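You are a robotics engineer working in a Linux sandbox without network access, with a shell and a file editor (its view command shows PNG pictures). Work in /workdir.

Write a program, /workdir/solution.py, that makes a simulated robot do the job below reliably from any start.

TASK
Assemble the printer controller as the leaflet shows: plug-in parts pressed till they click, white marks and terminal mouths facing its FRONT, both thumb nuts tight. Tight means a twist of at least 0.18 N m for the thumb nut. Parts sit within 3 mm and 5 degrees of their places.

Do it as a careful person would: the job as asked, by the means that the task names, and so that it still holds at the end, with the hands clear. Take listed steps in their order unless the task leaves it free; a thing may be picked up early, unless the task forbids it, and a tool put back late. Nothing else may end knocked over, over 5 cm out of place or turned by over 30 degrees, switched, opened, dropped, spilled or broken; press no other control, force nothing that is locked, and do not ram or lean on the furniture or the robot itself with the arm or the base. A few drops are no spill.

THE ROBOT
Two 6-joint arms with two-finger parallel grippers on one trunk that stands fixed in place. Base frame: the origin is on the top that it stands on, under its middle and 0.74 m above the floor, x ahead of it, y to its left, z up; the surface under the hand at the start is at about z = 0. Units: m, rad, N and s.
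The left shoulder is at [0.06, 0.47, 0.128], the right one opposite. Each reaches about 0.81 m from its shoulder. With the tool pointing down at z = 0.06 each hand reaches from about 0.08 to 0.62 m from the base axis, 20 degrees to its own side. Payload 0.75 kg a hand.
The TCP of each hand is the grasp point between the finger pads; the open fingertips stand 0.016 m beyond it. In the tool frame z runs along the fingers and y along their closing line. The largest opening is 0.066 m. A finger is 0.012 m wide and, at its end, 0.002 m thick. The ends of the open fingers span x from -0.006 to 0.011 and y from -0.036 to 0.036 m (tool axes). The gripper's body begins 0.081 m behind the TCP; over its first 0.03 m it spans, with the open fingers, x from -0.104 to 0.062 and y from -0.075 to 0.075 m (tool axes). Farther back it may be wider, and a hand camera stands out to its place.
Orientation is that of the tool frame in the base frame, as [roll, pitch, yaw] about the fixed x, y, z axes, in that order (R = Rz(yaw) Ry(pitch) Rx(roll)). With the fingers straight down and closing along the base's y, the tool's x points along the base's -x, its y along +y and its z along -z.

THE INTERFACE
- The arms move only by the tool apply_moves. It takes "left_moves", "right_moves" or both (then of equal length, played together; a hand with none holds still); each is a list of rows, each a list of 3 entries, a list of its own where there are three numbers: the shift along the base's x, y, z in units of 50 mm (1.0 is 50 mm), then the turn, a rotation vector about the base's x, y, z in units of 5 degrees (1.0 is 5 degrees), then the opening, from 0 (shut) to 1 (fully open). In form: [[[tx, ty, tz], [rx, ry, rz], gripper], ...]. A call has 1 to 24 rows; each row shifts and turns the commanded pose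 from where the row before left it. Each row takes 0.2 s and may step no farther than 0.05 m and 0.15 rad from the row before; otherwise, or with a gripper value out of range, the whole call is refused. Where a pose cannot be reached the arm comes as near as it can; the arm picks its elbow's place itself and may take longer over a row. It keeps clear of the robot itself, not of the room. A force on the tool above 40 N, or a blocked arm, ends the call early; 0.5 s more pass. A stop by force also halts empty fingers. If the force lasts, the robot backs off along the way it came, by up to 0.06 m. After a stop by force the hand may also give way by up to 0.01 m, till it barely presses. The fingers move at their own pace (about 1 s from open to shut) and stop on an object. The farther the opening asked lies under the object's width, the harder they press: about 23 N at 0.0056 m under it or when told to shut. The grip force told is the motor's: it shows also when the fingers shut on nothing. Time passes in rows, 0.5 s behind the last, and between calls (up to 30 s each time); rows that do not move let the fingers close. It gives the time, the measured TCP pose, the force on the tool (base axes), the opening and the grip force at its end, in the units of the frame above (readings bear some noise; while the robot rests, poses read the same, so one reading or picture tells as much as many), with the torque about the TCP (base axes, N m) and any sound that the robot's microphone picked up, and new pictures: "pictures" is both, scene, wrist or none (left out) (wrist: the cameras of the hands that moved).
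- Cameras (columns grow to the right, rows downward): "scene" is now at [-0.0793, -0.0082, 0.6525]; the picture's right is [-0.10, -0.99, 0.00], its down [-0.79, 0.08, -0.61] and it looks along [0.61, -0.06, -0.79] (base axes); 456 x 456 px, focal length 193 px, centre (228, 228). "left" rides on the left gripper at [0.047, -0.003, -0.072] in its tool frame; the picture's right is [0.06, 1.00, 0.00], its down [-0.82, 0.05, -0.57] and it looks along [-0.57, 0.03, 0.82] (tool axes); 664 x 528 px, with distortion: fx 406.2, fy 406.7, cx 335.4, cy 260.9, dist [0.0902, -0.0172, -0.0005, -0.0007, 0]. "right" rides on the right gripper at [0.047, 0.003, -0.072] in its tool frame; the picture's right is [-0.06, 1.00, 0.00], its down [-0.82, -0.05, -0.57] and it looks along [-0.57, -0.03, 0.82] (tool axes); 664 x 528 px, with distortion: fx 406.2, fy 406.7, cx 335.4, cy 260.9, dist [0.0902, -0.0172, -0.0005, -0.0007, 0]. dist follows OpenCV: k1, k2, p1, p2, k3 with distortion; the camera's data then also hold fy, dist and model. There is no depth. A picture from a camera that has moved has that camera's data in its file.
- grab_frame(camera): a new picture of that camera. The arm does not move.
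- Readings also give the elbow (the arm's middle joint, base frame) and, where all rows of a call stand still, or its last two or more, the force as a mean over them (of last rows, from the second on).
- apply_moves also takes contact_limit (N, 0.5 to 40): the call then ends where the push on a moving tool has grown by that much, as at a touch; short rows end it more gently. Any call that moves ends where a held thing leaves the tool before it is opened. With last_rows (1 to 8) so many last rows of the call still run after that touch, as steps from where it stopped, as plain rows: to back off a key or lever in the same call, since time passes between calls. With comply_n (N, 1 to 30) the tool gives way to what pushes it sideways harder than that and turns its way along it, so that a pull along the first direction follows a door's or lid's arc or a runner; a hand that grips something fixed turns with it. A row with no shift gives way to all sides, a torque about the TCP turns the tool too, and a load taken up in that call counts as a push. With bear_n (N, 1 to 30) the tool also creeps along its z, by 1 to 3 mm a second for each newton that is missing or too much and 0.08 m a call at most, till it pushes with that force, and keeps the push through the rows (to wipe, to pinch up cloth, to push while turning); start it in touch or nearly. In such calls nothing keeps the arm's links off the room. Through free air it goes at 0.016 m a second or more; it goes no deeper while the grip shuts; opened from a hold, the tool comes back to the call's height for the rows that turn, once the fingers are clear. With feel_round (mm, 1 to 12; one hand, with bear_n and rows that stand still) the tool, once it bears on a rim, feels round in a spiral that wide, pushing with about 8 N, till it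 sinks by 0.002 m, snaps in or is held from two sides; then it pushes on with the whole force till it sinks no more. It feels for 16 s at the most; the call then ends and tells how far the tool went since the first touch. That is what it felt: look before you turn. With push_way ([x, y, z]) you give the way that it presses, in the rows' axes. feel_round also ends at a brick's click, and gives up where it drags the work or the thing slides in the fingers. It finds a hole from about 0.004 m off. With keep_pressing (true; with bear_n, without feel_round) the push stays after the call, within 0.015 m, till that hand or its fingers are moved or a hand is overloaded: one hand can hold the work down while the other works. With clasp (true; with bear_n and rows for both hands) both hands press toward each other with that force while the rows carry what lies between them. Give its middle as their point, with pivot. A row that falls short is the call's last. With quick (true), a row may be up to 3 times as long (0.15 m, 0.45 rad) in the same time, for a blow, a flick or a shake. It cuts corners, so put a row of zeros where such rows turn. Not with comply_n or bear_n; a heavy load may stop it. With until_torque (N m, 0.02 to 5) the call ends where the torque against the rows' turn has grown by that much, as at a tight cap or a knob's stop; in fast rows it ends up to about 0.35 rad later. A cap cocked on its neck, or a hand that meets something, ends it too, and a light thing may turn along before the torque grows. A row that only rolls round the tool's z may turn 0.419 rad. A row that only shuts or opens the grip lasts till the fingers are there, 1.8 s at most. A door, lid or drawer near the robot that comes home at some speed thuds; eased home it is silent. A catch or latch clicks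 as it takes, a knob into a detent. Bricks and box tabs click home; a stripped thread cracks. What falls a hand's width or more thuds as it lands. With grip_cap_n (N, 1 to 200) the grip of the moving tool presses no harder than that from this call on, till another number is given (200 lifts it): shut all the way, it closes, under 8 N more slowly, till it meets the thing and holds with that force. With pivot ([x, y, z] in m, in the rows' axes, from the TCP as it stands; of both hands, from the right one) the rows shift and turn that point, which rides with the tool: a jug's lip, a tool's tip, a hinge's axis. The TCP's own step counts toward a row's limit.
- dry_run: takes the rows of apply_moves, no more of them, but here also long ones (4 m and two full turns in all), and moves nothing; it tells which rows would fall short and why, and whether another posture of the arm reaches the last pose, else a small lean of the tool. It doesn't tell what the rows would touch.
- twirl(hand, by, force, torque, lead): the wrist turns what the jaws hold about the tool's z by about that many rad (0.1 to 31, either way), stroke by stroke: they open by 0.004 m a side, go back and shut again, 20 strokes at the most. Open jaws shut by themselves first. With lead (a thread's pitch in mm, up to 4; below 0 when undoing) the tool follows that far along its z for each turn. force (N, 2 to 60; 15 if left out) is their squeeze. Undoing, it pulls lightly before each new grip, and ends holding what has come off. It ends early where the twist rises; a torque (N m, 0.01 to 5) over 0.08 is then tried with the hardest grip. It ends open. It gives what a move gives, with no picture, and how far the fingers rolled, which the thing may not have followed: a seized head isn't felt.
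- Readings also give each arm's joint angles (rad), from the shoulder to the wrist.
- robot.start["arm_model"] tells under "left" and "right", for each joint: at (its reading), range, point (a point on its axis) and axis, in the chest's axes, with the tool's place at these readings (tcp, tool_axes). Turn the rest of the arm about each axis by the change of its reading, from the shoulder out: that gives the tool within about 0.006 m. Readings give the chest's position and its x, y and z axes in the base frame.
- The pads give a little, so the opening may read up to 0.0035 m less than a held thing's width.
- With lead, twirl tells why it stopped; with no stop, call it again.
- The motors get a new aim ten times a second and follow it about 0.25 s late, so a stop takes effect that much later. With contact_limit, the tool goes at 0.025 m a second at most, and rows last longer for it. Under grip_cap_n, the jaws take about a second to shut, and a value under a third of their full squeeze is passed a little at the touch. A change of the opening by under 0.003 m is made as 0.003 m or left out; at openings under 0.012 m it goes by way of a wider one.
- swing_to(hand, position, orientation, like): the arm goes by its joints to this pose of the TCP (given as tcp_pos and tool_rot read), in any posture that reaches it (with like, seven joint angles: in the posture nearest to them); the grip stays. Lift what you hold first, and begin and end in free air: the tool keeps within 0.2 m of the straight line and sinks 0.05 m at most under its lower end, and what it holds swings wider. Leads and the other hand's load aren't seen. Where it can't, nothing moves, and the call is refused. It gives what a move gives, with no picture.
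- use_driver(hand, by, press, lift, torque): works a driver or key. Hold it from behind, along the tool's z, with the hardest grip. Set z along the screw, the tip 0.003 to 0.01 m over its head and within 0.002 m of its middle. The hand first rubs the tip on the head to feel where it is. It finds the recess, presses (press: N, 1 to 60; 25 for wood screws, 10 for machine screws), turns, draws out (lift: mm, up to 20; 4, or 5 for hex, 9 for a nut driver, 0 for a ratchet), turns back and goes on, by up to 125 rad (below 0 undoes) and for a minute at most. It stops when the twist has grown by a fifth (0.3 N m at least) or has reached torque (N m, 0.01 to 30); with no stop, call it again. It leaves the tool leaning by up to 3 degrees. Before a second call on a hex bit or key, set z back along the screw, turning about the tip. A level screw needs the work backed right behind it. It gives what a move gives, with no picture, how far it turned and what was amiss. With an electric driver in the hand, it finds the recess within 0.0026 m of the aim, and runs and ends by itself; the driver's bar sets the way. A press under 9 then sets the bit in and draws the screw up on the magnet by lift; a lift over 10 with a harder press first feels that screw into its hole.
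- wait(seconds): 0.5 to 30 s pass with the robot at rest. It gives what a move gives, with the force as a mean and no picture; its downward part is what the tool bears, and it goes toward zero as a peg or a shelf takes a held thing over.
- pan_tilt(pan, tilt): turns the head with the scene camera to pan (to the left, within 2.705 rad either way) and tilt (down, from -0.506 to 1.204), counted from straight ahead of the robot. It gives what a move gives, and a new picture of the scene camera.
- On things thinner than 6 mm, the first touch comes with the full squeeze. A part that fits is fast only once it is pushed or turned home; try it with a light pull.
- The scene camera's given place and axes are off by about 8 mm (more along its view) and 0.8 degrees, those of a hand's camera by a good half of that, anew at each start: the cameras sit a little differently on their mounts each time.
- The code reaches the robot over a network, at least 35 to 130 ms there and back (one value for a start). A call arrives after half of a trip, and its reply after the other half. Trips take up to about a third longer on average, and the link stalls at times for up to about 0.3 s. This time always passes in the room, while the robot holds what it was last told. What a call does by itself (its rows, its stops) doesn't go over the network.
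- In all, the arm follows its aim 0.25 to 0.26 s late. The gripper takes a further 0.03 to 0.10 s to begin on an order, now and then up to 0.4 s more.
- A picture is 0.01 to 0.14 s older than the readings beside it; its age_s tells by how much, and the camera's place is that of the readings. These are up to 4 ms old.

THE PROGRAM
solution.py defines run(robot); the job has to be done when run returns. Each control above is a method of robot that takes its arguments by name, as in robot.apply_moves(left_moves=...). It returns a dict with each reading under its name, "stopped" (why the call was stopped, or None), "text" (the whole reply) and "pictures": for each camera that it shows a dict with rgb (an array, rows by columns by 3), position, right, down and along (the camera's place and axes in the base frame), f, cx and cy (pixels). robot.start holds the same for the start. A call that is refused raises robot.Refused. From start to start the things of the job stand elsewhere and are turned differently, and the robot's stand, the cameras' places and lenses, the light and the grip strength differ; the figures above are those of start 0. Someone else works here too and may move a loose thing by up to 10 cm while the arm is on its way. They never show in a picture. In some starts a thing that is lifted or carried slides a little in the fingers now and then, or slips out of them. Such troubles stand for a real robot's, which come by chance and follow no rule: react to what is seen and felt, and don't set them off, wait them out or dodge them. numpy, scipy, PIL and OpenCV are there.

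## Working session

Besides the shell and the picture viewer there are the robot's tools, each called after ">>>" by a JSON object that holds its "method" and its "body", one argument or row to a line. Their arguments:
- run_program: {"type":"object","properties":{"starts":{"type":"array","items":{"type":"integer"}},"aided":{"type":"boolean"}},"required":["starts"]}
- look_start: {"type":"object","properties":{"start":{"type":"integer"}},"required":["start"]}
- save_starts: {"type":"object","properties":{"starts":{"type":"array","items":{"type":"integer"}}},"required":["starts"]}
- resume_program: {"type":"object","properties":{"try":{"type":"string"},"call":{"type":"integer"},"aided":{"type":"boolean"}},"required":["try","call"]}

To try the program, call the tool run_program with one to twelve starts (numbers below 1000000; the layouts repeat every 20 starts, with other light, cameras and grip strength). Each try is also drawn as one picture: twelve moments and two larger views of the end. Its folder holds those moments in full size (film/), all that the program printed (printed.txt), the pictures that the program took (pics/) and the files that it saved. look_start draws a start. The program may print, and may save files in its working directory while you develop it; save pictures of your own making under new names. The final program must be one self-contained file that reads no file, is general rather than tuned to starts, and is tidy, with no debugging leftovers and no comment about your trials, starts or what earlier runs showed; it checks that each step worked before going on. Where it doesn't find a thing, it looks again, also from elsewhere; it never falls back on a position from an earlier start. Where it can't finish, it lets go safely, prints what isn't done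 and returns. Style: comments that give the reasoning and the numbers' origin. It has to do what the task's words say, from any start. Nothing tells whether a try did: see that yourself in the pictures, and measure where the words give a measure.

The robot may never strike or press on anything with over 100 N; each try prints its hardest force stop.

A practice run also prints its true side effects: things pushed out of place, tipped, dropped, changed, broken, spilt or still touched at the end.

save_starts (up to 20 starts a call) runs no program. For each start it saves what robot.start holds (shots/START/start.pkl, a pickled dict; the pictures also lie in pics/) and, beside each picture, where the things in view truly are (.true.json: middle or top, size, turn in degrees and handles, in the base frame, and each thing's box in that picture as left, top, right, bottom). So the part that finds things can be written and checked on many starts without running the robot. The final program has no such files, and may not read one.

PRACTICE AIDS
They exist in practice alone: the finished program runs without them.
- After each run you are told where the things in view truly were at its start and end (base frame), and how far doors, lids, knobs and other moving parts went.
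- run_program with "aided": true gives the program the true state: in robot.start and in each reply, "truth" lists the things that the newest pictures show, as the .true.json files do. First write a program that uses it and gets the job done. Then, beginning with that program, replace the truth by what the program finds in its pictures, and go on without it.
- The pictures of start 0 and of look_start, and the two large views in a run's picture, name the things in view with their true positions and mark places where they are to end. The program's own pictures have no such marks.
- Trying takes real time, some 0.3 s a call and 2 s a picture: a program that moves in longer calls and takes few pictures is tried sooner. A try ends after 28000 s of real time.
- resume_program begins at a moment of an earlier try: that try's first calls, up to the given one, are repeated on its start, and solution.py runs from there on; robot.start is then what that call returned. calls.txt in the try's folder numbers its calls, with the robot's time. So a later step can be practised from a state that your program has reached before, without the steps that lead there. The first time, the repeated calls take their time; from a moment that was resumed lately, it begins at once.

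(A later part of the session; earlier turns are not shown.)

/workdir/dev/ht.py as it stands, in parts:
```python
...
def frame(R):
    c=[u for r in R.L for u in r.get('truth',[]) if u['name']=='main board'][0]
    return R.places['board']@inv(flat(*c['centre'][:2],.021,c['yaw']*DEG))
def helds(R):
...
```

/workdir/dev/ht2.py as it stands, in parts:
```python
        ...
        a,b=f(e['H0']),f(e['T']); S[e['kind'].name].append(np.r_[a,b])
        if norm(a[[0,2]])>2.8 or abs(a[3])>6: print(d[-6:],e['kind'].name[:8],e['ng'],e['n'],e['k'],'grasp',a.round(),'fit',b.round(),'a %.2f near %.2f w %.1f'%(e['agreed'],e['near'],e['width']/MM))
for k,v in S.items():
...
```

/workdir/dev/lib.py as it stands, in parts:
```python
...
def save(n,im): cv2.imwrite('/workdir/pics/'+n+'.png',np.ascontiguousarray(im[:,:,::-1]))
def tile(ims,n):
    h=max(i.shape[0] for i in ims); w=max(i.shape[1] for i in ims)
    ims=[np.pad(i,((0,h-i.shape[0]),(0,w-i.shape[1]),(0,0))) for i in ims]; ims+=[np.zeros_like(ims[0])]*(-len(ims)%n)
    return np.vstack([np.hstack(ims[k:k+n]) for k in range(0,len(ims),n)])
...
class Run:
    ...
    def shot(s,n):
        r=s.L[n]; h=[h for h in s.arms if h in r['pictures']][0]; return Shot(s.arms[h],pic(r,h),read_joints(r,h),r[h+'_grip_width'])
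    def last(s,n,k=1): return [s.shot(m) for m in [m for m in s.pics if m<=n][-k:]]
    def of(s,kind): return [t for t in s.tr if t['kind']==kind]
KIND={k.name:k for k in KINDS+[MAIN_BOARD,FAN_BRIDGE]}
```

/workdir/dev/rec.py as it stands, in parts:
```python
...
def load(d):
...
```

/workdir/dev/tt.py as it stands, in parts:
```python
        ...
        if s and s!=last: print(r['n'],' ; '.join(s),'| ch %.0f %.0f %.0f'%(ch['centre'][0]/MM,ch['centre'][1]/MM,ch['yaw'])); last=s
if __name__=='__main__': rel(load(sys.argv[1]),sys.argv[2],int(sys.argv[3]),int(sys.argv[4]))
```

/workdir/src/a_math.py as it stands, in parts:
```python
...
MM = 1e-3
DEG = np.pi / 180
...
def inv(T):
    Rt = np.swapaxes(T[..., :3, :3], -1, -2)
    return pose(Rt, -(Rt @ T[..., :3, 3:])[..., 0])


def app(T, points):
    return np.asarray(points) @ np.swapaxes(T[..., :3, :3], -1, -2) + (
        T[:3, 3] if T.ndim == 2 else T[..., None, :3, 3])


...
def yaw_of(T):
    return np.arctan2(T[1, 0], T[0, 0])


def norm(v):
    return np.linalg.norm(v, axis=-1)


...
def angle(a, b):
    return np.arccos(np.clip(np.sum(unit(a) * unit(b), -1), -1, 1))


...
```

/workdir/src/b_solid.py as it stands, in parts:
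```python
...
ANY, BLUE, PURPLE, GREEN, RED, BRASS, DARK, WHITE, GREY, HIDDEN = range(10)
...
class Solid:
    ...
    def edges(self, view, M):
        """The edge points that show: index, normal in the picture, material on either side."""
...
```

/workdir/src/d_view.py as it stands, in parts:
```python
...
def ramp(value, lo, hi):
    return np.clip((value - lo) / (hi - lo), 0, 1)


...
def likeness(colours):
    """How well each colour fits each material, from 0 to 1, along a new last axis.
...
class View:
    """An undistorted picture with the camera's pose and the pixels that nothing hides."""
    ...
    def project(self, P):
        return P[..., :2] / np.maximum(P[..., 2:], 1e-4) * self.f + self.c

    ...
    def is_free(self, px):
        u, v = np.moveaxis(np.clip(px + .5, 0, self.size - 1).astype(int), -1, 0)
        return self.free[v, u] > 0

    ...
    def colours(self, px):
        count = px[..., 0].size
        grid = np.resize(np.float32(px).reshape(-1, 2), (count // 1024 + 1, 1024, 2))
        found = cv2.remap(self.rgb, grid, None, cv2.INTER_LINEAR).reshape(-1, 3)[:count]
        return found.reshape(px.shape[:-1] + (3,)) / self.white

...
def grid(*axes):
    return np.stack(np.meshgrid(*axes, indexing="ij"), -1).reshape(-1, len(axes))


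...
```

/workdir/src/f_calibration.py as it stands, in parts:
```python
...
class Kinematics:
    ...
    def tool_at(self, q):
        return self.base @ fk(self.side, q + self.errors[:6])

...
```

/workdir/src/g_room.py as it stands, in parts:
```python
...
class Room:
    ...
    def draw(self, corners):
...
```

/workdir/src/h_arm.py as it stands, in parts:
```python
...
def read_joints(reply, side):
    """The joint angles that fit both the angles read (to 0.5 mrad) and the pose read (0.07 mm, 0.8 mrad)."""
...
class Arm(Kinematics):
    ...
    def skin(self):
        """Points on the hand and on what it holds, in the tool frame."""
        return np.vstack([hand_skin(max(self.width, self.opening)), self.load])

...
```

```bash
cd /workdir/dev && ALL=1 python tv.py 025_start8 98 160 | grep found | cut -c1-200; python - <<'E'
from lib import *
for s in (8,1,2,10,13,4):
  R=Run('025_start%d'%s); last={}
  for r in R.L[:200]:
    for u in r.get('truth',[]):
        if u['name'] in('chassis','main board','fan bridge','kit board') or 'chassis' in u['name']:
            v=(u['centre'][:2],u['yaw'])
            if u['name'] not in last: print(s,r['n'],u['name'],v,end='; ')
            last[u['name']]=v
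  print(); print({k:((T[:2,3]/MM).round(1).tolist(),round(yaw_of(T)/DEG,1)) for k,T in R.places.items()}); c=R.of('calibrated')[0]; print(c['votes'],[(a,sum(1 for x in c['names'] if x==a)) for a in set(c['names']) if a[1]=='chassis'],'miss',[round(float(m),1) for m,a in zip(c['misses'],c['names']) if a[1]=='chassis'] if len(c['misses'])==len(c['names']) else np.shape(c['misses']))
E
cat ../src/f_calibration.py | sed -n 40,133p
```

```text
103 found [-0.1 0.1 -0.2 | 0 0 -0] a 0.78 n 5121 
142 found [-0.4 11.2 1.1 | 0 -0 0] a 0.68 n 3384 
155 found [-0.6 -1.0 0.2 | 0 0 0] a 0.80 n 5447 
8 0 controller chassis ([0.345, 0.05], -90.0); 8 0 main board ([0.278, 0.3], -90.0); 8 0 fan bridge ([0.425, 0.3], -90.0); 
{'kit': ([338.7, 52.7], np.float64(-89.7)), 'chassis': ([343.6, 41.2], np.float64(-89.6)), 'board': ([274.7, 303.2], np.float64(-89.6)), 'bridge': ([422.0, 304.1], np.float64(-89.7))}
{'kit': np.float64(719.0), 'chassis': np.float64(201.00000000000023), 'board': np.float64(1982.0000000000002), 'bridge': np.float64(0.0)} [(('left', 'chassis'), 6), (('right', 'chassis'), 6)] miss [0.8, 1.7, 0.9, 1.7, 1.6, 0.8, 2.8, 2.8, 6.0, 2.0, 3.1, 1.9]
1 0 controller chassis ([0.345, 0.0], -90.0); 1 0 main board ([0.278, 0.25], -90.0); 1 0 fan bridge ([0.425, 0.25], -90.0); 
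{'kit': ([342.1, -3.3], np.float64(-90.1)), 'chassis': ([346.8, -3.3], np.float64(-90.1)), 'board': ([279.7, 247.5], np.float64(-90.1)), 'bridge': ([427.0, 247.3], np.float64(-90.0))}
{'kit': np.float64(686.0), 'chassis': np.float64(208.0), 'board': np.float64(2297.0), 'bridge': np.float64(0.0)} [(('left', 'chassis'), 6), (('right', 'chassis'), 6)] miss [1.0, 1.6, 1.5, 2.4, 2.1, 1.7, 2.4, 2.5, 1.4, 3.5, 1.5, 1.5]
2 0 controller chassis ([0.348, 0.018], -90.0); 2 0 main board ([0.282, 0.268], -90.0); 2 0 fan bridge ([0.429, 0.267], -90.0); 
{'kit': ([351.2, 14.0], np.float64(-90.8)), 'chassis': ([355.9, 14.1], np.float64(-90.8)), 'board': ([292.4, 265.4], np.float64(-90.7)), 'bridge': ([439.6, 263.4], np.float64(-90.8))}
{'kit': np.float64(565.0), 'chassis': np.float64(226.99999999999977), 'board': np.float64(651.9999999999999), 'bridge': np.float64(0.0)} [(('left', 'chassis'), 6), (('right', 'chassis'), 6)] miss [1.2, 1.3, 2.6, 1.1, 1.0, 0.4, 1.4, 2.6, 3.8, 1.2, 3.1, 2.0]
10 0 controller chassis ([0.345, 0.0], -90.0); 10 0 main board ([0.278, 0.25], -90.0); 10 0 fan bridge ([0.425, 0.25], -90.0); 
{'kit': ([338.7, 2.9], np.float64(-89.9)), 'chassis': ([343.4, 3.1], np.float64(-89.8)), 'board': ([275.4, 253.6], np.float64(-89.8)), 'bridge': ([422.8, 254.0], np.float64(-89.8))}
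{'kit': np.float64(648.0), 'chassis': np.float64(209.0000000000001), 'board': np.float64(1747.0), 'bridge': np.float64(0.0)} [(('left', 'chassis'), 8), (('right', 'chassis'), 7)] miss [1.1, 1.2, 0.8, 1.9, 1.1, 1.3, 1.4, 1.6, 1.5, 3.7, 3.0, 3.2, 1.2, 2.4, 2.0]
13 0 controller chassis ([0.358, -0.008], 79.0); 13 0 main board ([0.228, 0.25], -90.0); 13 0 fan bridge ([0.375, 0.25], -90.0); 
{'kit': ([289.1, 1.8], np.float64(-89.7)), 'chassis': ([357.1, -5.4], np.float64(79.4)), 'board': ([225.3, 252.4], np.float64(-89.7)), 'bridge': ([372.6, 253.1], np.float64(-89.7))}
{'kit': np.float64(905.0), 'chassis': np.float64(209.99999999999974), 'board': np.float64(586.0), 'bridge': np.float64(0.0)} [(('left', 'chassis'), 6), (('right', 'chassis'), 4)] miss [1.3, 1.0, 1.5, 3.7, 0.9, 1.0, 3.4, 3.1, 1.6, 1.1]
4 0 controller chassis ([0.299, 0.038], -90.0); 4 0 main board ([0.231, 0.287], -90.0); 4 0 fan bridge ([0.378, 0.288], -90.0); 
{'kit': ([294.5, 36.1], np.float64(-89.8)), 'chassis': ([299.1, 37.1], np.float64(-89.8)), 'board': ([230.9, 287.0], np.float64(-89.8)), 'bridge': ([378.5, 287.6], np.float64(-89.8))}
{'kit': np.float64(701.0), 'chassis': np.float64(219.99999999999991), 'board': np.float64(437.0), 'bridge': np.float64(0.0)} [(('left', 'chassis'), 7), (('right', 'chassis'), 6)] miss [0.8, 0.2, 1.5, 2.5, 4.2, 1.5, 0.7, 0.5, 2.8, 1.9, 0.9, 3.4, 2.3]
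        self.refresh()

    def refresh(self):
        """Take over what is now known of the arm."""
        self.T, self.white, self.free = self.arm.camera_at(self.q), self.arm.white, self.lit
        self.hide(fingers(self.width / MM), inv(self.arm.mount), 6)
        return self


class Sighting:
    """A fitted thing as the camera saw it, and how far that can be trusted in each way."""

    def __init__(self, name, shot, fit):
        self.name, self.arm, self.q = name, shot.arm, shot.q
        self.M, self.pivot = inv(shot.T) @ fit.T, app(inv(shot.T), fit.pivot)
        R = np.kron(np.eye(2), shot.T[:3, :3])
        # However sharp the picture, the error model itself is good to 0.3 mm and 0.1 degrees only.
        doubt = np.linalg.inv(R.T @ fit.firmness @ R + np.eye(6)) + np.diag(np.repeat([.3 * MM, .1 * DEG], 3) ** 2)
        self.scale = np.linalg.cholesky(np.linalg.inv(doubt)).T


def adjust(arms, places, rough, sightings):
    """The arms' errors and the places of the things on the table that explain all sightings best."""
    names = list(places)
    # The head camera's rough places share a large error and have small ones of their own.
    spread = np.r_[np.tile(Kinematics.SPREAD, len(arms)), .03, .03, .03, np.tile([.004, .004, .03], len(names))]
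    groups = [[s for s in sightings if s.arm is arm] for arm in arms]
    groups = [[np.array([getattr(s, key) for s in group]) for key in ("q", "M", "pivot", "scale", "name")]
              for group in groups]

    def misses(values):
        errors, moves = np.split(values * spread, [18 * len(arms)])
        shared, *own_moves = [flat(x, y, 0, yaw) for x, y, yaw in moves.reshape(-1, 3)]
        for name, move in zip(names, own_moves):
            places[name] = shared @ rough[name] @ move
        out = [values]
        for arm, own, (q, M, pivot, scale, seen) in zip(arms, errors.reshape(-1, 18), groups):
            arm.set_errors(own)
            if len(q):
                tools = arm.tool_at(q)
                things = np.array([places.get(name, tool) for name, tool in zip(seen, tools)])
                D = inv(tools @ arm.mount) @ things @ inv(M)
                gap = np.c_[np.einsum("nij,nj->ni", D[:, :3, :3], pivot) + D[:, :3, 3] - pivot, rotvec(D[:, :3, :3])]
                miss = np.einsum("nij,nj->ni", scale, gap)
                size = np.sum(miss ** 2, 1, keepdims=True) / 30 + 1e-9      # a false match counts little
                out.append((miss * np.sqrt(np.log1p(size) / size)).ravel())
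        return np.concatenate(out)

    guess = np.r_[np.concatenate([arm.errors for arm in arms]), np.zeros(3 + 3 * len(names))] / spread
    return misses(least_squares(misses, guess, method="lm", ftol=1e-4).x)[len(guess):].reshape(-1, 6)


def sight_fingers(shots):
    """The open fingers show where the camera sits on its mount.

    They stay put and are dark, so the brightest of several pictures outlines them best.
    """
    view = copy.copy(shots[0])
    view.rgb, view.free = np.max([shot.rgb for shot in shots], 0), view.lit
    solid, steps = Solid(fingers(view.width / MM), .3), np.arange(-15, 16) * MM
    tool = view.T @ inv(view.arm.mount)
    change = best_changes(view, [(solid, tool)], pose(p=grid(steps, steps, steps[::2])))[0]
    fit = Fit(solid, [view], view.T @ change @ inv(view.T) @ tool, (8, 5, 3, 2), (.004, .006), app(tool, .01 * Z))
    return [Sighting("fingers", view, fit)] if fit.agreed > .5 else []


def sight_landmarks(shot, places, votes, rough):
    """Sightings of the large things in one picture.

    With a rough arm the picture is first swung until their colours fall into
    place. Each is tried both ways round; votes count which way fitted better.
    """
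    changes = [np.eye(4)]
    if rough:
        swing = np.arange(-10, 10.1, .8) * DEG
        things = [(LANDMARKS[name], T) for name, T in places.items()]
        changes += best_changes(shot, things, pose(rot(grid(swing, swing, swing[::2]))), 2)
    tried = []
    for change in changes:
        found = {}
        for name, T in places.items():
            ways = [T, T @ HALF_TURN] if abs(votes[name]) < 200 and name != "bridge" else [T]
            found[name] = [Fit(LANDMARKS[name], [shot], shot.T @ change @ inv(shot.T) @ way,
                               (12, 8, 5, 3, 2) if rough else (5, 3, 2), (.01, .04)) for way in ways]
        tried.append((sum(max(0, *(fit.merit for fit in fits)) for fits in found.values()), found))
    sightings = []
    for name, fits in max(tried, key=lambda t: t[0])[1].items():
        best = max(fits, key=lambda fit: fit.merit)
        if best.count > 50 and best.agreed > .55:
            votes[name] += fits[0].merit - fits[-1].merit
            if best is not fits[0]:
                best.T = best.T @ HALF_TURN
            sightings.append(Sighting(name, shot, best))
    return sightings
```

```bash
cd /workdir/dev && cat > ht3.py <<'E'
from ht import *
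# truth of the held part in the tool frame at every call while it is carried: jumps
for d in sorted(glob.glob('/workdir/runs/025*'))+['/workdir/runs/021_start6','/workdir/runs/022_start6']:
    try: R=Run(d); G=frame(R)
    except Exception: continue
    for t in R.tr:
        if t['kind']=='move': mv=t
        if t['kind']=='gripped':
            h=mv['side']; kind=KIND[mv['name']]; H0=inv(mv['grasp']); mid=(kind.skin.min(0)+kind.skin.max(0))/2; last=None
            for r in R.L[t['n']:t['n']+14]:
                if h+'_grip_width' not in r or abs(r[h+'_grip_width']-t['width'])>.002 or 'bear_n' in r['kw']: break
                tool=R.arms[h].tool_at(read_joints(r,h)); c=app(tool@H0,mid)
                tr=[u for u in r.get('truth',[]) if u['name'].split()[-1] in kind.name and norm(app(G,np.array(u['centre']))-c)<.015]
                if not tr or r[h+'_wrist_force'][2]>12: continue
                u=min(tr,key=lambda u:norm(app(G,np.array(u['centre']))-c)); p=app(inv(tool),app(G,np.array(u['centre']))); tl=angle((tool@H0)[:3,2],Z)/DEG; dt=min(abs(u['tilt']-tl),abs(180-u['tilt']-tl))
                if last is not None and norm(p-last[0])>2.3*MM: print(d[-7:],kind.name[:8],t['n'],r['n'],'jump',((p-last[0])/MM).round(1),'tilt err %.0f>%.0f'%(last[1],dt),'gravity',(-last[2][2,:3]).round(1),(-tool[2,:3]).round(1),'rows',len(r['kw'].get(h+'_moves',[])),'G %.0f'%r[h+'_grasp_force'])
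                last=p,dt,tool
E
python ht3.py | cut -c1-170
```

```text
_start1 motor dr 292 299 jump [0.7 0.6 3.6] tilt err 0>2 gravity [ 0. -0.  1.] [ 0. -0.  1.] rows 5 G 33
_start1 blue fus 1079 1084 jump [ 0.9 -2.2  0.6] tilt err 0>0 gravity [-0.  -0.7  0.7] [-0.7 -0.   0.7] rows 18 G 33
start10 main boa 113 117 jump [0.6 0.4 5.1] tilt err 0>0 gravity [-0. -0.  1.] [0. 0. 1.] rows 15 G 33
start10 red fuse 443 448 jump [-0.4  0.1  2.7] tilt err 0>0 gravity [-0.1  0.8  0.7] [-0.7  0.   0.7] rows 23 G 33
start10 network  895 899 jump [-1.8  2.1 -0.2] tilt err 1>0 gravity [-0.3 -0.   1. ] [0.1 0.2 1. ] rows 20 G 33
start10 terminal 969 974 jump [1.7 1.2 1.1] tilt err 0>0 gravity [ 0.5 -0.4  0.8] [0.8 0.  0.6] rows 23 G 33
start10 terminal 1038 1042 jump [-2.  -0.4 -1.6] tilt err 0>2 gravity [0.1 0.  1. ] [ 0.1 -0.   1. ] rows 23 G 33
start10 terminal 1456 1458 jump [-0.7 -0.2  3.4] tilt err 1>1 gravity [-0.1 -0.   1. ] [-0.1 -0.   1. ] rows 7 G 33
start10 terminal 1823 1827 jump [-2.4 -0.2  1.7] tilt err 0>1 gravity [-0.6  0.   0.8] [-0.4 -0.8  0.5] rows 17 G 33
start13 blue fus 1096 1101 jump [ 1.1 -1.1  3.8] tilt err 0>2 gravity [0.2 0.7 0.7] [ 0.8 -0.   0.6] rows 20 G 24
start13 network  1171 1176 jump [2.  0.1 2.4] tilt err 1>2 gravity [0. 0. 1.] [-0.  -0.1  1. ] rows 24 G 24
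start13 terminal 1394 1398 jump [2.1 0.8 2.3] tilt err 1>2 gravity [-0.6  0.   0.8] [0.1 0.7 0.7] rows 23 G 24
start13 terminal 1429 1434 jump [-0.   2.6 -0.9] tilt err 0>1 gravity [-0.1  0.1  1. ] [0.1 0.  1. ] rows 20 G 24
start13 terminal 1429 1435 jump [ 1.4 -1.9 -0. ] tilt err 1>0 gravity [0.1 0.  1. ] [-0.1 -0.1  1. ] rows 20 G 23
_start2 motor dr 176 180 jump [-2.1 -1.4  0.6] tilt err 1>1 gravity [0.2 0.  1. ] [0.3 0.  1. ] rows 20 G 33
_start2 motor dr 404 408 jump [-2.4 -1.2  0. ] tilt err 0>0 gravity [ 0.6 -0.   0.8] [-0.1  0.1  1. ] rows 21 G 33
_start2 motor dr 428 434 jump [-1.4 -2.6 -0.1] tilt err 1>1 gravity [-0. -0.  1.] [-0. -0.  1.] rows 21 G 33
_start2 red fuse 766 771 jump [-1.7  1.8 -0.1] tilt err 0>0 gravity [-0.  0.  1.] [-0. -0.  1.] rows 19 G 33
_start2 red fuse 766 772 jump [-1.3 -2.1 -0. ] tilt err 0>0 gravity [-0. -0.  1.] [-0.1 -0.   1. ] rows 19 G 33
_start2 red fuse 766 776 jump [0.2 2.6 0.4] tilt err 0>0 gravity [-0. -0.  1.] [-0. -0.  1.] rows 22 G 33
_start2 red fuse 766 777 jump [ 2.3 -1.4  0. ] tilt err 0>0 gravity [-0. -0.  1.] [-0. -0.  1.] rows 21 G 33
_start2 red fuse 1989 2001 jump [ 0.3 -0.7 -2.2] tilt err 11>1 gravity [-0.1 -0.   1. ] [-0.1 -0.   1. ] rows 2 G 32
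_start2 blue fus 2096 2100 jump [ 1.1 -2.2 -0.9] tilt err 1>1 gravity [0.8 0.  0.6] [ 0.3 -0.3  0.9] rows 18 G 33
_start2 terminal 2568 2573 jump [-0.5  2.4 -0.9] tilt err 1>1 gravity [0.6 0.3 0.8] [0.1 0.6 0.8] rows 21 G 33
_start2 terminal 2568 2574 jump [-0.8 -2.4  0.1] tilt err 1>1 gravity [0.1 0.6 0.8] [-0.6  0.3  0.7] rows 21 G 33
_start2 terminal 2965 2969 jump [-2.4 -0.9 -0.1] tilt err 0>1 gravity [-0.  0.  1.] [-0. -0.  1.] rows 14 G 33
_start2 pillar 3078 3083 jump [-1.8 -1.7 -0.7] tilt err 0>0 gravity [0.1 0.  1. ] [-0.1  0.1  1. ] rows 17 G 33
_start2 thumb nu 3295 3299 jump [ 0.8  2.6 -0.7] tilt err 0>0 gravity [0.1 0.  1. ] [ 0.1 -0.   1. ] rows 21 G 33
_start8 terminal 2016 2020 jump [-0.3  2.3  0.3] tilt err 0>0 gravity [-0.6 -0.   0.8] [0.3 0.8 0.5] rows 23 G 27
_start8 pillar 2257 2263 jump [-2.4 -0.3  1. ] tilt err 0>0 gravity [0.1 0.1 1. ] [-0.  0.  1.] rows 20 G 27
_start8 pillar 2257 2264 jump [ 2.4 -0.2 -2.1] tilt err 0>0 gravity [-0.  0.  1.] [-0. -0.  1.] rows 23 G 27
```

```bash
cd /workdir/dev && cat > hd.py <<'E'
"dataset of held pictures"
from ht import *
D=[]
for d in sorted(glob.glob('/workdir/runs/025*'))+['/workdir/runs/021_start6','/workdir/runs/022_start6']:
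    try: R=Run(d); H=helds(R)
    except Exception as e: continue
    for e in H:
        err=e['c']-app(e['H0'],e['mid']); tl=angle((e['tool']@e['H0'])[:3,2],Z)/DEG; dt=min(abs(e['tilt']-tl),abs(180-e['tilt']-tl) if e['kind'].round else 99)
        D.append(dict(run=d,n=e['n'],ng=e['ng'],k=e['k'],name=e['kind'].name,H0=e['H0'],err=err,dt=dt,g=-e['tool'][2,:3]))
pickle.dump(D,open('held.pkl','wb')); print(len(D),sum(norm(d['err'])<.002 and d['dt']<4 for d in D))
E
python hd.py; cat ../src/b_solid.py | sed -n 45,127p; sed -n 1,110p ../src/i_parts.py
```

```text
569 485
    """

    def __init__(self, pieces, step=1.0, scenery=()):
        self.pieces, own_faces = pieces, sum(len(piece[0]) + 2 for piece in pieces)
        pieces = [*pieces, *scenery]
        normals, anchors, materials, ends, sides, soft, rows = [], [], [], [], [], [], []
        for lo, hi, material, smooth in pieces:
            n, first = len(lo), len(materials)
            k, lo_next, hi_next = first + np.arange(n), np.roll(lo, -1, 0), np.roll(hi, -1, 0)
            up = np.cross(lo[1] - lo[0], lo[2] - lo[1])
            normals += [np.cross(lo_next - lo, hi - lo), [-up, up]]
            anchors += [lo, [lo[0], hi[0]]]
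            materials += [material] * (n + 2)
            rows.append(first + np.minimum(np.arange(18), n + 1))
            ends += [np.stack(pair, 1) for pair in ((lo, lo_next), (hi, hi_next), (lo, hi))]
            sides += [np.c_[k, np.full(n, first + n)], np.c_[k, np.full(n, first + n + 1)],
                      np.c_[k, np.roll(k, 1)]]
            soft += [False] * 2 * n + [smooth] * n
        self.normals = unit(np.vstack(normals))
        self.offsets = np.sum(self.normals * np.vstack(anchors), 1) * MM
        self.materials = np.array(materials + [ANY])      # face -1 is the background
        self.faces_of = np.array(rows)
        self.corners = np.vstack([np.vstack(p[:2]) for p in pieces]) * MM
        self.starts = np.cumsum([0] + [2 * len(p[0]) for p in pieces[:-1]])
        self.middle = (self.corners.min(0) + self.corners.max(0)) / 2
        self.radius = norm(self.corners - self.middle).max()
        ends, sides = np.vstack(ends) * MM, np.vstack(sides)
        along = ends[:, 1] - ends[:, 0]
        sought = (sides[:, 0] < own_faces) & (self.materials[sides[:, 0]] != HIDDEN)
        counts = np.round(norm(along) / (step * MM)).astype(int) * sought
        self.edge = np.repeat(np.arange(len(ends)), counts)
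        self.share = np.concatenate([(np.arange(c) + .5) / max(c, 1) for c in counts])
        self.ends = ends
        self.points = ends[self.edge, 0] + along[self.edge] * self.share[:, None]
        self.tangents = unit(along)[self.edge]
        self.sides, self.soft = sides[self.edge], np.array(soft)[self.edge]

    def gaps(self, M):
        """Below zero for the faces that look toward the camera; M is solid to camera."""
        gap = self.offsets + self.normals @ M[:3, :3].T @ M[:3, 3]
        return np.where(abs(gap) < 1e-7, 1e-7, gap)

    def cast(self, M, rays):
        """Depth and face where each ray (x, y, 1) first meets the solid.

        Along a ray the inverse depth of a plane is linear in x and y; a convex
        piece is entered at its farthest front plane, if no back plane is nearer.
        """
        gap = self.gaps(M)
        planes = (self.normals @ M[:3, :3].T / gap[:, None]).astype(np.float32)
        corners = app(M, self.corners)
        spread = (corners[:, :2] / np.maximum(corners[:, 2:], 1e-4)).astype(np.float32)
        lo, hi = np.minimum.reduceat(spread, self.starts), np.maximum.reduceat(spread, self.starts)
        x, y = rays[:, 0].astype(np.float32), rays[:, 1].astype(np.float32)
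        piece, ray = np.nonzero((x >= lo[:, :1]) & (x <= hi[:, :1]) & (y >= lo[:, 1:]) & (y <= hi[:, 1:]))
        faces = self.faces_of[piece]
        near = planes[faces, 0] * x[ray, None] + planes[faces, 1] * y[ray, None] + planes[faces, 2]
        front = gap[faces] < 0
        entries = np.where(front, near, np.float32(np.inf))
        which, entry = entries.argmin(1), entries.min(1)
        hit = np.flatnonzero((entry > np.where(front, np.float32(0), near).max(1)) & np.isfinite(entry))
        hit = hit[np.argsort(entry[hit])]
        nearness, face = np.full(len(x), 1e-3), np.full(len(x), -1)
        nearness[ray[hit]], face[ray[hit]] = entry[hit], faces[hit, which[hit]]
        return 1 / nearness, face

    def edges(self, view, M):
        """The edge points that show: index, normal in the picture, material on either side."""
        front = (self.gaps(M) < 0)[self.sides]
        i = np.flatnonzero(np.where(self.soft, front[:, 0] != front[:, 1], front.any(1)))
        P = app(M, self.points[i])
        keep = view.shows(P)
        i, P = i[keep], P[keep]
        px = view.project(P)
        normal = unit(view.project(P + 1e-4 * self.tangents[i] @ M[:3, :3].T) - px)[:, ::-1] * [1, -1]
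        depth, face = self.cast(M, view.rays(np.vstack([px, px - normal, px + normal])))
        depth, face = depth.reshape(3, -1), face.reshape(3, -1)[1:]
        material = self.materials[face]
        flush = (np.sum(self.normals[face[0]] * self.normals[face[1]], 1) > .9) & (
            abs(depth[1] - depth[2]) < .012 * depth[1])
        unseen = (material[0] == material[1]) & (flush | (face < 0).all(0)) | (material == HIDDEN).any(0)
        keep = (depth[0] > P[:, 2] - .3 * MM) & ~unseen
        return i[keep], normal[keep], material[:, keep]


# ------------------------------------------------------------ small parts

def directions(count):
    """Directions spread evenly over the sphere."""
    z, a = 1 - (2 * np.arange(count) + 1) / count, np.arange(count) * np.pi * (3 - 5 ** .5)
    return np.c_[np.sqrt(1 - z * z) * np.cos(a), np.sqrt(1 - z * z) * np.sin(a), z]


class Kind:
    """A kind of small part. alike are the turns that leave it as it was."""
    SIDES, SPOTS = directions(160), 80

    def __init__(self, name, pieces, count, colours, grips, alike=(np.eye(4),), round_=False, solid=None):
        self.name, self.pieces, self.count, self.colours = name, pieces, count, colours
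        self.grips, self.alike, self.round = np.array(grips) * MM, np.array(alike), round_
        self.solid = solid or Solid(pieces, .7)
        self.middle, self.hull = self.solid.middle, self.solid.corners
        self.skin = skin(pieces, 3 if self.solid.radius < .05 else 10)
        spins = pose(about(Z, np.arange(0, 360, 15 if round_ else 360) * DEG))
        self.turns = (self.alike[:, None] @ spins).reshape(-1, 4, 4)

    def looks(self):
        """For each side it may be seen from: spots that show, their materials and the area (mm2) of each."""
        steps = np.arange(-self.solid.radius, self.solid.radius, MM)
        rays, out = np.c_[grid(steps, steps) / .25, np.ones(len(steps) ** 2)], []
        for side in self.SIDES:
            M = pose(turn_onto(side, -Z), .25 * Z) @ pose(p=-self.middle)
            depth, face = self.solid.cast(M, rays)
            hit = np.flatnonzero(face >= 0)
            few = hit[np.linspace(0, len(hit) - 1, self.SPOTS).astype(int)]
            out.append((app(inv(M), rays[few] * depth[few, None]) - self.middle,
                        self.solid.materials[face[few]], len(hit) / self.SPOTS))
        spots, materials, area = map(np.array, zip(*out))
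        return np.float32(spots), materials, area

    def attitudes(self):
        """Orientations to start a search from, some 20 degrees apart; the likeliest come exactly."""
        ups = np.vstack([np.eye(3), -np.eye(3), directions(90)])
        if self.round:
            return turn_onto(Z, np.vstack([ups, about(Z, np.arange(18) * 20 * DEG) @ X]))
        return (about(Z, np.arange(18) * 20 * DEG)[:, None] @ turn_onto(ups, Z)).reshape(-1, 3, 3)

    def on_floor(self, R):
        """Poses in these orientations that touch z = 0, the part's middle over the origin."""
        p = -R @ self.middle
        p[..., 2] = -(R[..., 2, :] @ self.hull.T).min(-1)
        return pose(R, p)

    def rests(self):
        """The ways to stand on a flat floor, each with the tilt (rad) that the part falls back from."""
        rests = []
        for down in np.vstack([-np.eye(3), np.eye(3), ConvexHull(self.hull).equations[:, :3]]):
            rest = self.on_floor(turn_onto(down, -Z))
            corners, middle = app(rest, self.hull) / MM, app(rest, self.middle) / MM
            foot = cv2.convexHull(np.float32(corners[corners[:, 2] < .2, :2]))
            tipping = np.arctan2(cv2.pointPolygonTest(foot, (0, 0), True), middle[2])
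            known = any(angle(rest[2, :3], (other @ self.turns)[:, 2, :3]).min() < 10 * DEG for other, _ in rests)
            if tipping > 9 * DEG and not known and (self.round or abs(down[:2]).min() < .01):
                rests.append((rest, tipping))
        return rests

    def releases(self, rest, tipping):
        """Poses to let the part go in so that it comes to this rest, each with its tilt."""
        tilts = [(axis, sign * tilt * DEG) for axis in (X, Y) for sign in (-1, 1) for tilt in (14, 28) if (tilt + 10) * DEG < tipping]
        return [(self.on_floor(about(axis, tilt) @ rest[:3, :3]), abs(tilt)) for axis, tilt in [(X, 0)] + tilts]

    def apart(self, A, B):
        """The angle between two poses, as far as it makes a difference."""
        same = B @ self.alike
        if self.round:
            return angle(A[:3, 2], same[:, :3, 2]).min()
        return norm(rotvec(same[:, :3, :3] @ A[:3, :3].T)).min()


DRIVER = Kind("motor driver", DRIVER_SHAPE, 5, (BLUE, PURPLE), [(0, 1.4, 15), (0, 0, 7)])
MODULE = Kind("network module", MODULE_SHAPE, 1, (BLUE,), [(0, 1.8, 13), (0, 0, 7)])
BLUE_FUSE = Kind("blue fuse", fuse_shape(BLUE), 1, (BLUE,), [(0, 0, 13)], (np.eye(4), HALF_TURN))
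RED_FUSE = Kind("red fuse", fuse_shape(RED), 1, (RED,), [(0, 0, 13)], (np.eye(4), HALF_TURN))
TERMINAL = Kind("terminal block", TERMINAL_SHAPE, 4, (GREEN,), [(0, 0, 15)])
PILLAR = Kind("pillar", PILLAR_SHAPE, 2, (WHITE,), [(0, 0, 26), (0, 0, 17)], (np.eye(4), pose(about(X, np.pi), .034 * Z)), True)
NUT = Kind("thumb nut", NUT_SHAPE, 2, (DARK,), [(0, 0, 10)], round_=True)
MAIN_BOARD = Kind("main board", BOARD, 1, (), [(0, -3.1, 14)], solid=LANDMARKS["board"])
FAN_BRIDGE = Kind("fan bridge", BRIDGE, 1, (), [(0, 0, 10)], (np.eye(4), HALF_TURN), solid=LANDMARKS["bridge"])
PLUGS = [DRIVER, MODULE, BLUE_FUSE, RED_FUSE, TERMINAL]
KINDS = PLUGS + [PILLAR, NUT]


class Part:
    """A loose part as it was last seen. lead tells how far behind the best pose turned otherwise was."""

    def __init__(self, kind, T, merit=0., agreed=0., resting=False):
        self.kind, self.T, self.merit, self.agreed, self.resting, self.lead = kind, T, merit, agreed, resting, 1.

    @property
    def middle(self):
        return app(self.T, self.kind.middle)

    @property
    def worth(self):
        """Its merit as a share of what a flawless match would have."""
        _, materials, area = self.kind.looks
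        return self.merit / np.mean(Evidence.FOR[materials].sum(1) * area)

    @property
    def convincing(self):
```

```bash
cd /workdir/dev && cat > hd2.py <<'E'
from lib import *
D=pickle.load(open('held.pkl','rb')); runs={}; V=[]
for d in D:
    if d['run'] not in runs: runs={d['run']:Run(d['run'])}
    R=runs[d['run']]; s=R.shot(d['n']); kind=KIND[d['name']]
    px=s.project(app(inv(s.arm.mount)@d['H0'],kind.hull)); 
    v=copy.copy(s); v.T=s.arm.mount; v.arm=None; v.lit=None
    lo=np.clip(px.min(0)-50,0,s.size).astype(int); hi=np.clip(px.max(0)+50,0,s.size).astype(int)
    v.rgb=s.rgb[lo[1]:hi[1],lo[0]:hi[0]].copy(); v.free=s.free[lo[1]:hi[1],lo[0]:hi[0]].copy(); v.free[[0,-1]]=0; v.free[:,[0,-1]]=0; v.c=s.c-lo; v.size=hi-lo
    V.append(dict(d,view=v.__dict__))
pickle.dump(V,open('held2.pkl','wb'))
E
python hd2.py; cat > hd3.py <<'E'
from lib import *
import collections
V=pickle.load(open('held2.pkl','rb'))
def mkview(d):
    v=View.__new__(View); v.__dict__.update(d['view']); return v
def support(solid,view,T,shifts):
    M=inv(view.T)@T; i,normal,(a,b)=solid.edges(view,M)
    px=view.project(app(M,solid.points[i])+(shifts@view.T[:3,:3])[:,None]); k=np.arange(len(i))
    c0,c1=(view.colours(px+s*1.3*normal) for s in(-1,1)); f0,f1=likeness(view.colours(px-2*normal)),likeness(view.colours(px+2*normal))
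    gate=np.where(a==b,.4*np.minimum(f0[:,k,a],f1[:,k,a]),.1+(f0[:,k,a]-f0[:,k,b]-f1[:,k,a]+f1[:,k,b])/np.where((a==ANY)|(b==ANY),1,2))
    step=norm(c1-c0); around=np.maximum(norm(view.colours(px+3.9*normal)-c1),norm(view.colours(px-3.9*normal)-c0))
    ev=ramp(step-.7*around,0,.1)*np.clip(gate,-.2,1)
    return (ev*view.is_free(px)).sum(1),len(i),np.sum(np.where(a==b,.4,1))
if __name__=='__main__':
  sh=grid(np.arange(-5,5.1,.5),[0],np.arange(-6,6.1,.5))*MM; S=collections.defaultdict(list); t=time.time()
  for d in V:
    kind=KIND[d['name']]
    if norm(d['err'])>.02: continue
    sc,n,full=support(kind.solid,mkview(d),d['H0'],sh)
    d['sc']=sc/max(full,1); d['full']=full
  print(time.time()-t); pickle.dump([{k:v for k,v in d.items() if k!='view'} for d in V if 'sc' in d],open('held3.pkl','wb'))
  for d in V:
    if 'sc' not in d or norm(d['err'])>.002 or d['dt']>4: continue
    near=norm(sh)<=1.5*MM; k=d['sc'].argmax(); S[d['name']].append((d['sc'][near].max(),d['sc'][~near].max(),norm(sh[k])/MM))
  for k,v in S.items():
    v=np.array(v); print('%-15s'%k,len(v),'near score p5/50',np.percentile(v[:,0],[5,50]).round(2),'far>near',np.mean(v[:,1]>v[:,0]).round(2),'by .05',np.mean(v[:,1]>v[:,0]+.05).round(2),'by .1',np.mean(v[:,1]>v[:,0]+.1).round(2),'by .15',np.mean(v[:,1]>v[:,0]+.15).round(2))
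  for d in V:
    if 'sc' in d and (norm(d['err'])>.0025 or d['dt']>4):
        near=norm(sh)<=1.5*MM; k=d['sc'].argmax(); print(d['run'][-7:],d['n'],d['name'][:8],'err',(d['err']/MM).round(1)[[0,2]],'dt %.0f'%d['dt'],'best',sh[k][[0,2]]/MM,'%.2f near %.2f'%(d['sc'][k],d['sc'][near].max()))
E
python hd3.py
```

```text
23.143069744110107
main board      19 near score p5/50 [0.23 0.37] far>near 0.11 by .05 0.0 by .1 0.0 by .15 0.0
motor driver    89 near score p5/50 [0.38 0.63] far>near 0.25 by .05 0.04 by .1 0.02 by .15 0.0
red fuse        68 near score p5/50 [0.22 0.52] far>near 0.47 by .05 0.19 by .1 0.13 by .15 0.09
blue fuse       93 near score p5/50 [0.23 0.46] far>near 0.68 by .05 0.35 by .1 0.18 by .15 0.09
network module  15 near score p5/50 [0.45 0.59] far>near 0.13 by .05 0.0 by .1 0.0 by .15 0.0
terminal block  139 near score p5/50 [0.28 0.53] far>near 0.39 by .05 0.08 by .1 0.02 by .15 0.01
pillar          35 near score p5/50 [0.08 0.23] far>near 0.26 by .05 0.03 by .1 0.03 by .15 0.0
fan bridge      15 near score p5/50 [0.49 0.6 ] far>near 0.0 by .05 0.0 by .1 0.0 by .15 0.0
thumb nut       12 near score p5/50 [0.35 0.49] far>near 0.42 by .05 0.0 by .1 0.0 by .15 0.0
_start1 703 red fuse err [-0.8 -1.1] dt 5 best [-1.5  1.5] 0.72 near 0.68
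_start1 710 red fuse err [-0.4 -1. ] dt 5 best [-1.  1.] 0.58 near 0.58
_start1 713 red fuse err [ 0.1 -0.8] dt 5 best [-1.5  2. ] 0.71 near 0.71
_start1 972 blue fus err [-0.7  2.4] dt 1 best [-2.  5.] 0.92 near 0.78
_start1 1004 blue fus err [-1.   0.9] dt 10 best [-1.  3.] 0.58 near 0.43
_start1 1007 blue fus err [-0.6  0.8] dt 10 best [-1.5  5. ] 0.60 near 0.53
_start1 1011 blue fus err [-0.7  0.3] dt 10 best [-0.5  2.5] 0.45 near 0.42
_start1 1041 blue fus err [-1.2  2.7] dt 20 best [-4.   5.5] 0.33 near 0.31
_start1 1049 blue fus err [-1.4  3. ] dt 18 best [-1.5 -1. ] 0.28 near 0.24
start10 118 main boa err [0.6 4.8] dt 0 best [0.5 4. ] 0.38 near 0.14
start10 125 main boa err [0.6 4.4] dt 0 best [0.5 3.5] 0.40 near 0.13
start10 975 terminal err [0.7 2.9] dt 0 best [1. 1.] 0.50 near 0.50
start10 983 terminal err [0.6 2.5] dt 1 best [1. 1.] 0.61 near 0.61
start10 1280 terminal err [-0.5 -2.6] dt 0 best [ 1.  -2.5] 0.25 near 0.18
start10 1374 terminal err [ 0.2 -5.2] dt 0 best [ 2. -6.] 0.25 near 0.05
start10 1429 terminal err [-0.4 -3.9] dt 1 best [ 0. -3.] 0.47 near 0.23
start10 1492 terminal err [ 0.2 -0.1] dt 4 best [-0.5  0. ] 0.52 near 0.52
start10 1511 terminal err [-0.6 -1.3] dt 10 best [-1.5  0.5] 0.51 near 0.48
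start10 1566 terminal err [-0.6 -3.7] dt 1 best [-1. -1.] 0.44 near 0.44
start10 1830 terminal err [-1.3  2.4] dt 1 best [-1.5  0. ] 0.52 near 0.52
start10 1839 terminal err [0.5 2.8] dt 1 best [-0.5  1.5] 0.65 near 0.61
start13 1102 blue fus err [1.2 3.4] dt 2 best [0.5 3. ] 0.20 near 0.06
start13 1104 blue fus err [1.  2.9] dt 1 best [1. 2.] 0.49 near 0.32
start13 1181 network  err [1.1 3.2] dt 2 best [0.  2.5] 0.52 near 0.41
start13 1186 network  err [1.2 3.2] dt 2 best [0.  2.5] 0.51 near 0.41
_start2 179 motor dr err [ 1.9 -0.1] dt 1 best [0.5 1.5] 0.66 near 0.65
_start2 363 motor dr err [2.7 0.3] dt 1 best [0.5 0. ] 0.81 near 0.81
_start2 1992 red fuse err [-0.7 -0.1] dt 10 best [ 1.5 -4. ] 0.25 near 0.24
_start2 1994 red fuse err [-0.5 -0.7] dt 11 best [ 1. -3.] 0.30 near 0.27
_start2 2413 blue fus err [0.8 0.9] dt 4 best [ 1. -1.] 0.40 near 0.40
_start2 2824 terminal err [-0.3 -9.3] dt 3 best [-3.  -4.5] 0.34 near 0.07
_start8 144 main boa err [-1.3 -6.8] dt 25 best [-4.  -1.5] 0.09 near 0.06
_start8 612 motor dr err [-0.1 -3.3] dt 1 best [ 0.5 -4.5] 0.50 near 0.26
_start8 614 motor dr err [-0.4 -3.7] dt 1 best [ 0.  -3.5] 0.47 near 0.24
_start8 622 motor dr err [-0.9 -3.6] dt 1 best [-0.5 -3. ] 0.34 near 0.10
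_start8 960 blue fus err [0.9 0.5] dt 5 best [ 1. -2.] 0.43 near 0.41
```

```bash
cd /workdir/dev && cat > hd4.py <<'E'
from hd3 import *
sh=grid(np.arange(-5,5.1,.5),[0],np.arange(-6,6.1,.5))*MM; near=norm(sh)<=1.5*MM
H=pickle.load(open('held3.pkl','rb')); W={(d['run'],d['n']):d for d in V}; ims=[]; seen=set()
for d in H:
    if norm(d['err'])<.002 and d['dt']<4 and d['sc'][~near].max()>d['sc'][near].max()+.09 and (d['run'],d['ng']) not in seen:
        seen.add((d['run'],d['ng'])); v=mkview(W[d['run'],d['n']]); kind=KIND[d['name']]; k=d['sc'].argmax()
        im=draw(v,[(kind.solid,d['H0'])],k=2,at=app(d['H0'],kind.middle),half=75); cv2.putText(im,'%s %d %s'%(d['run'][-2:],d['n'],sh[k][[0,2]]/MM),(3,14),0,.45,(255,255,255)); ims.append(im)
save('a',tile(ims[:20],5))
E
python hd4.py
```

```text
(no output)
```

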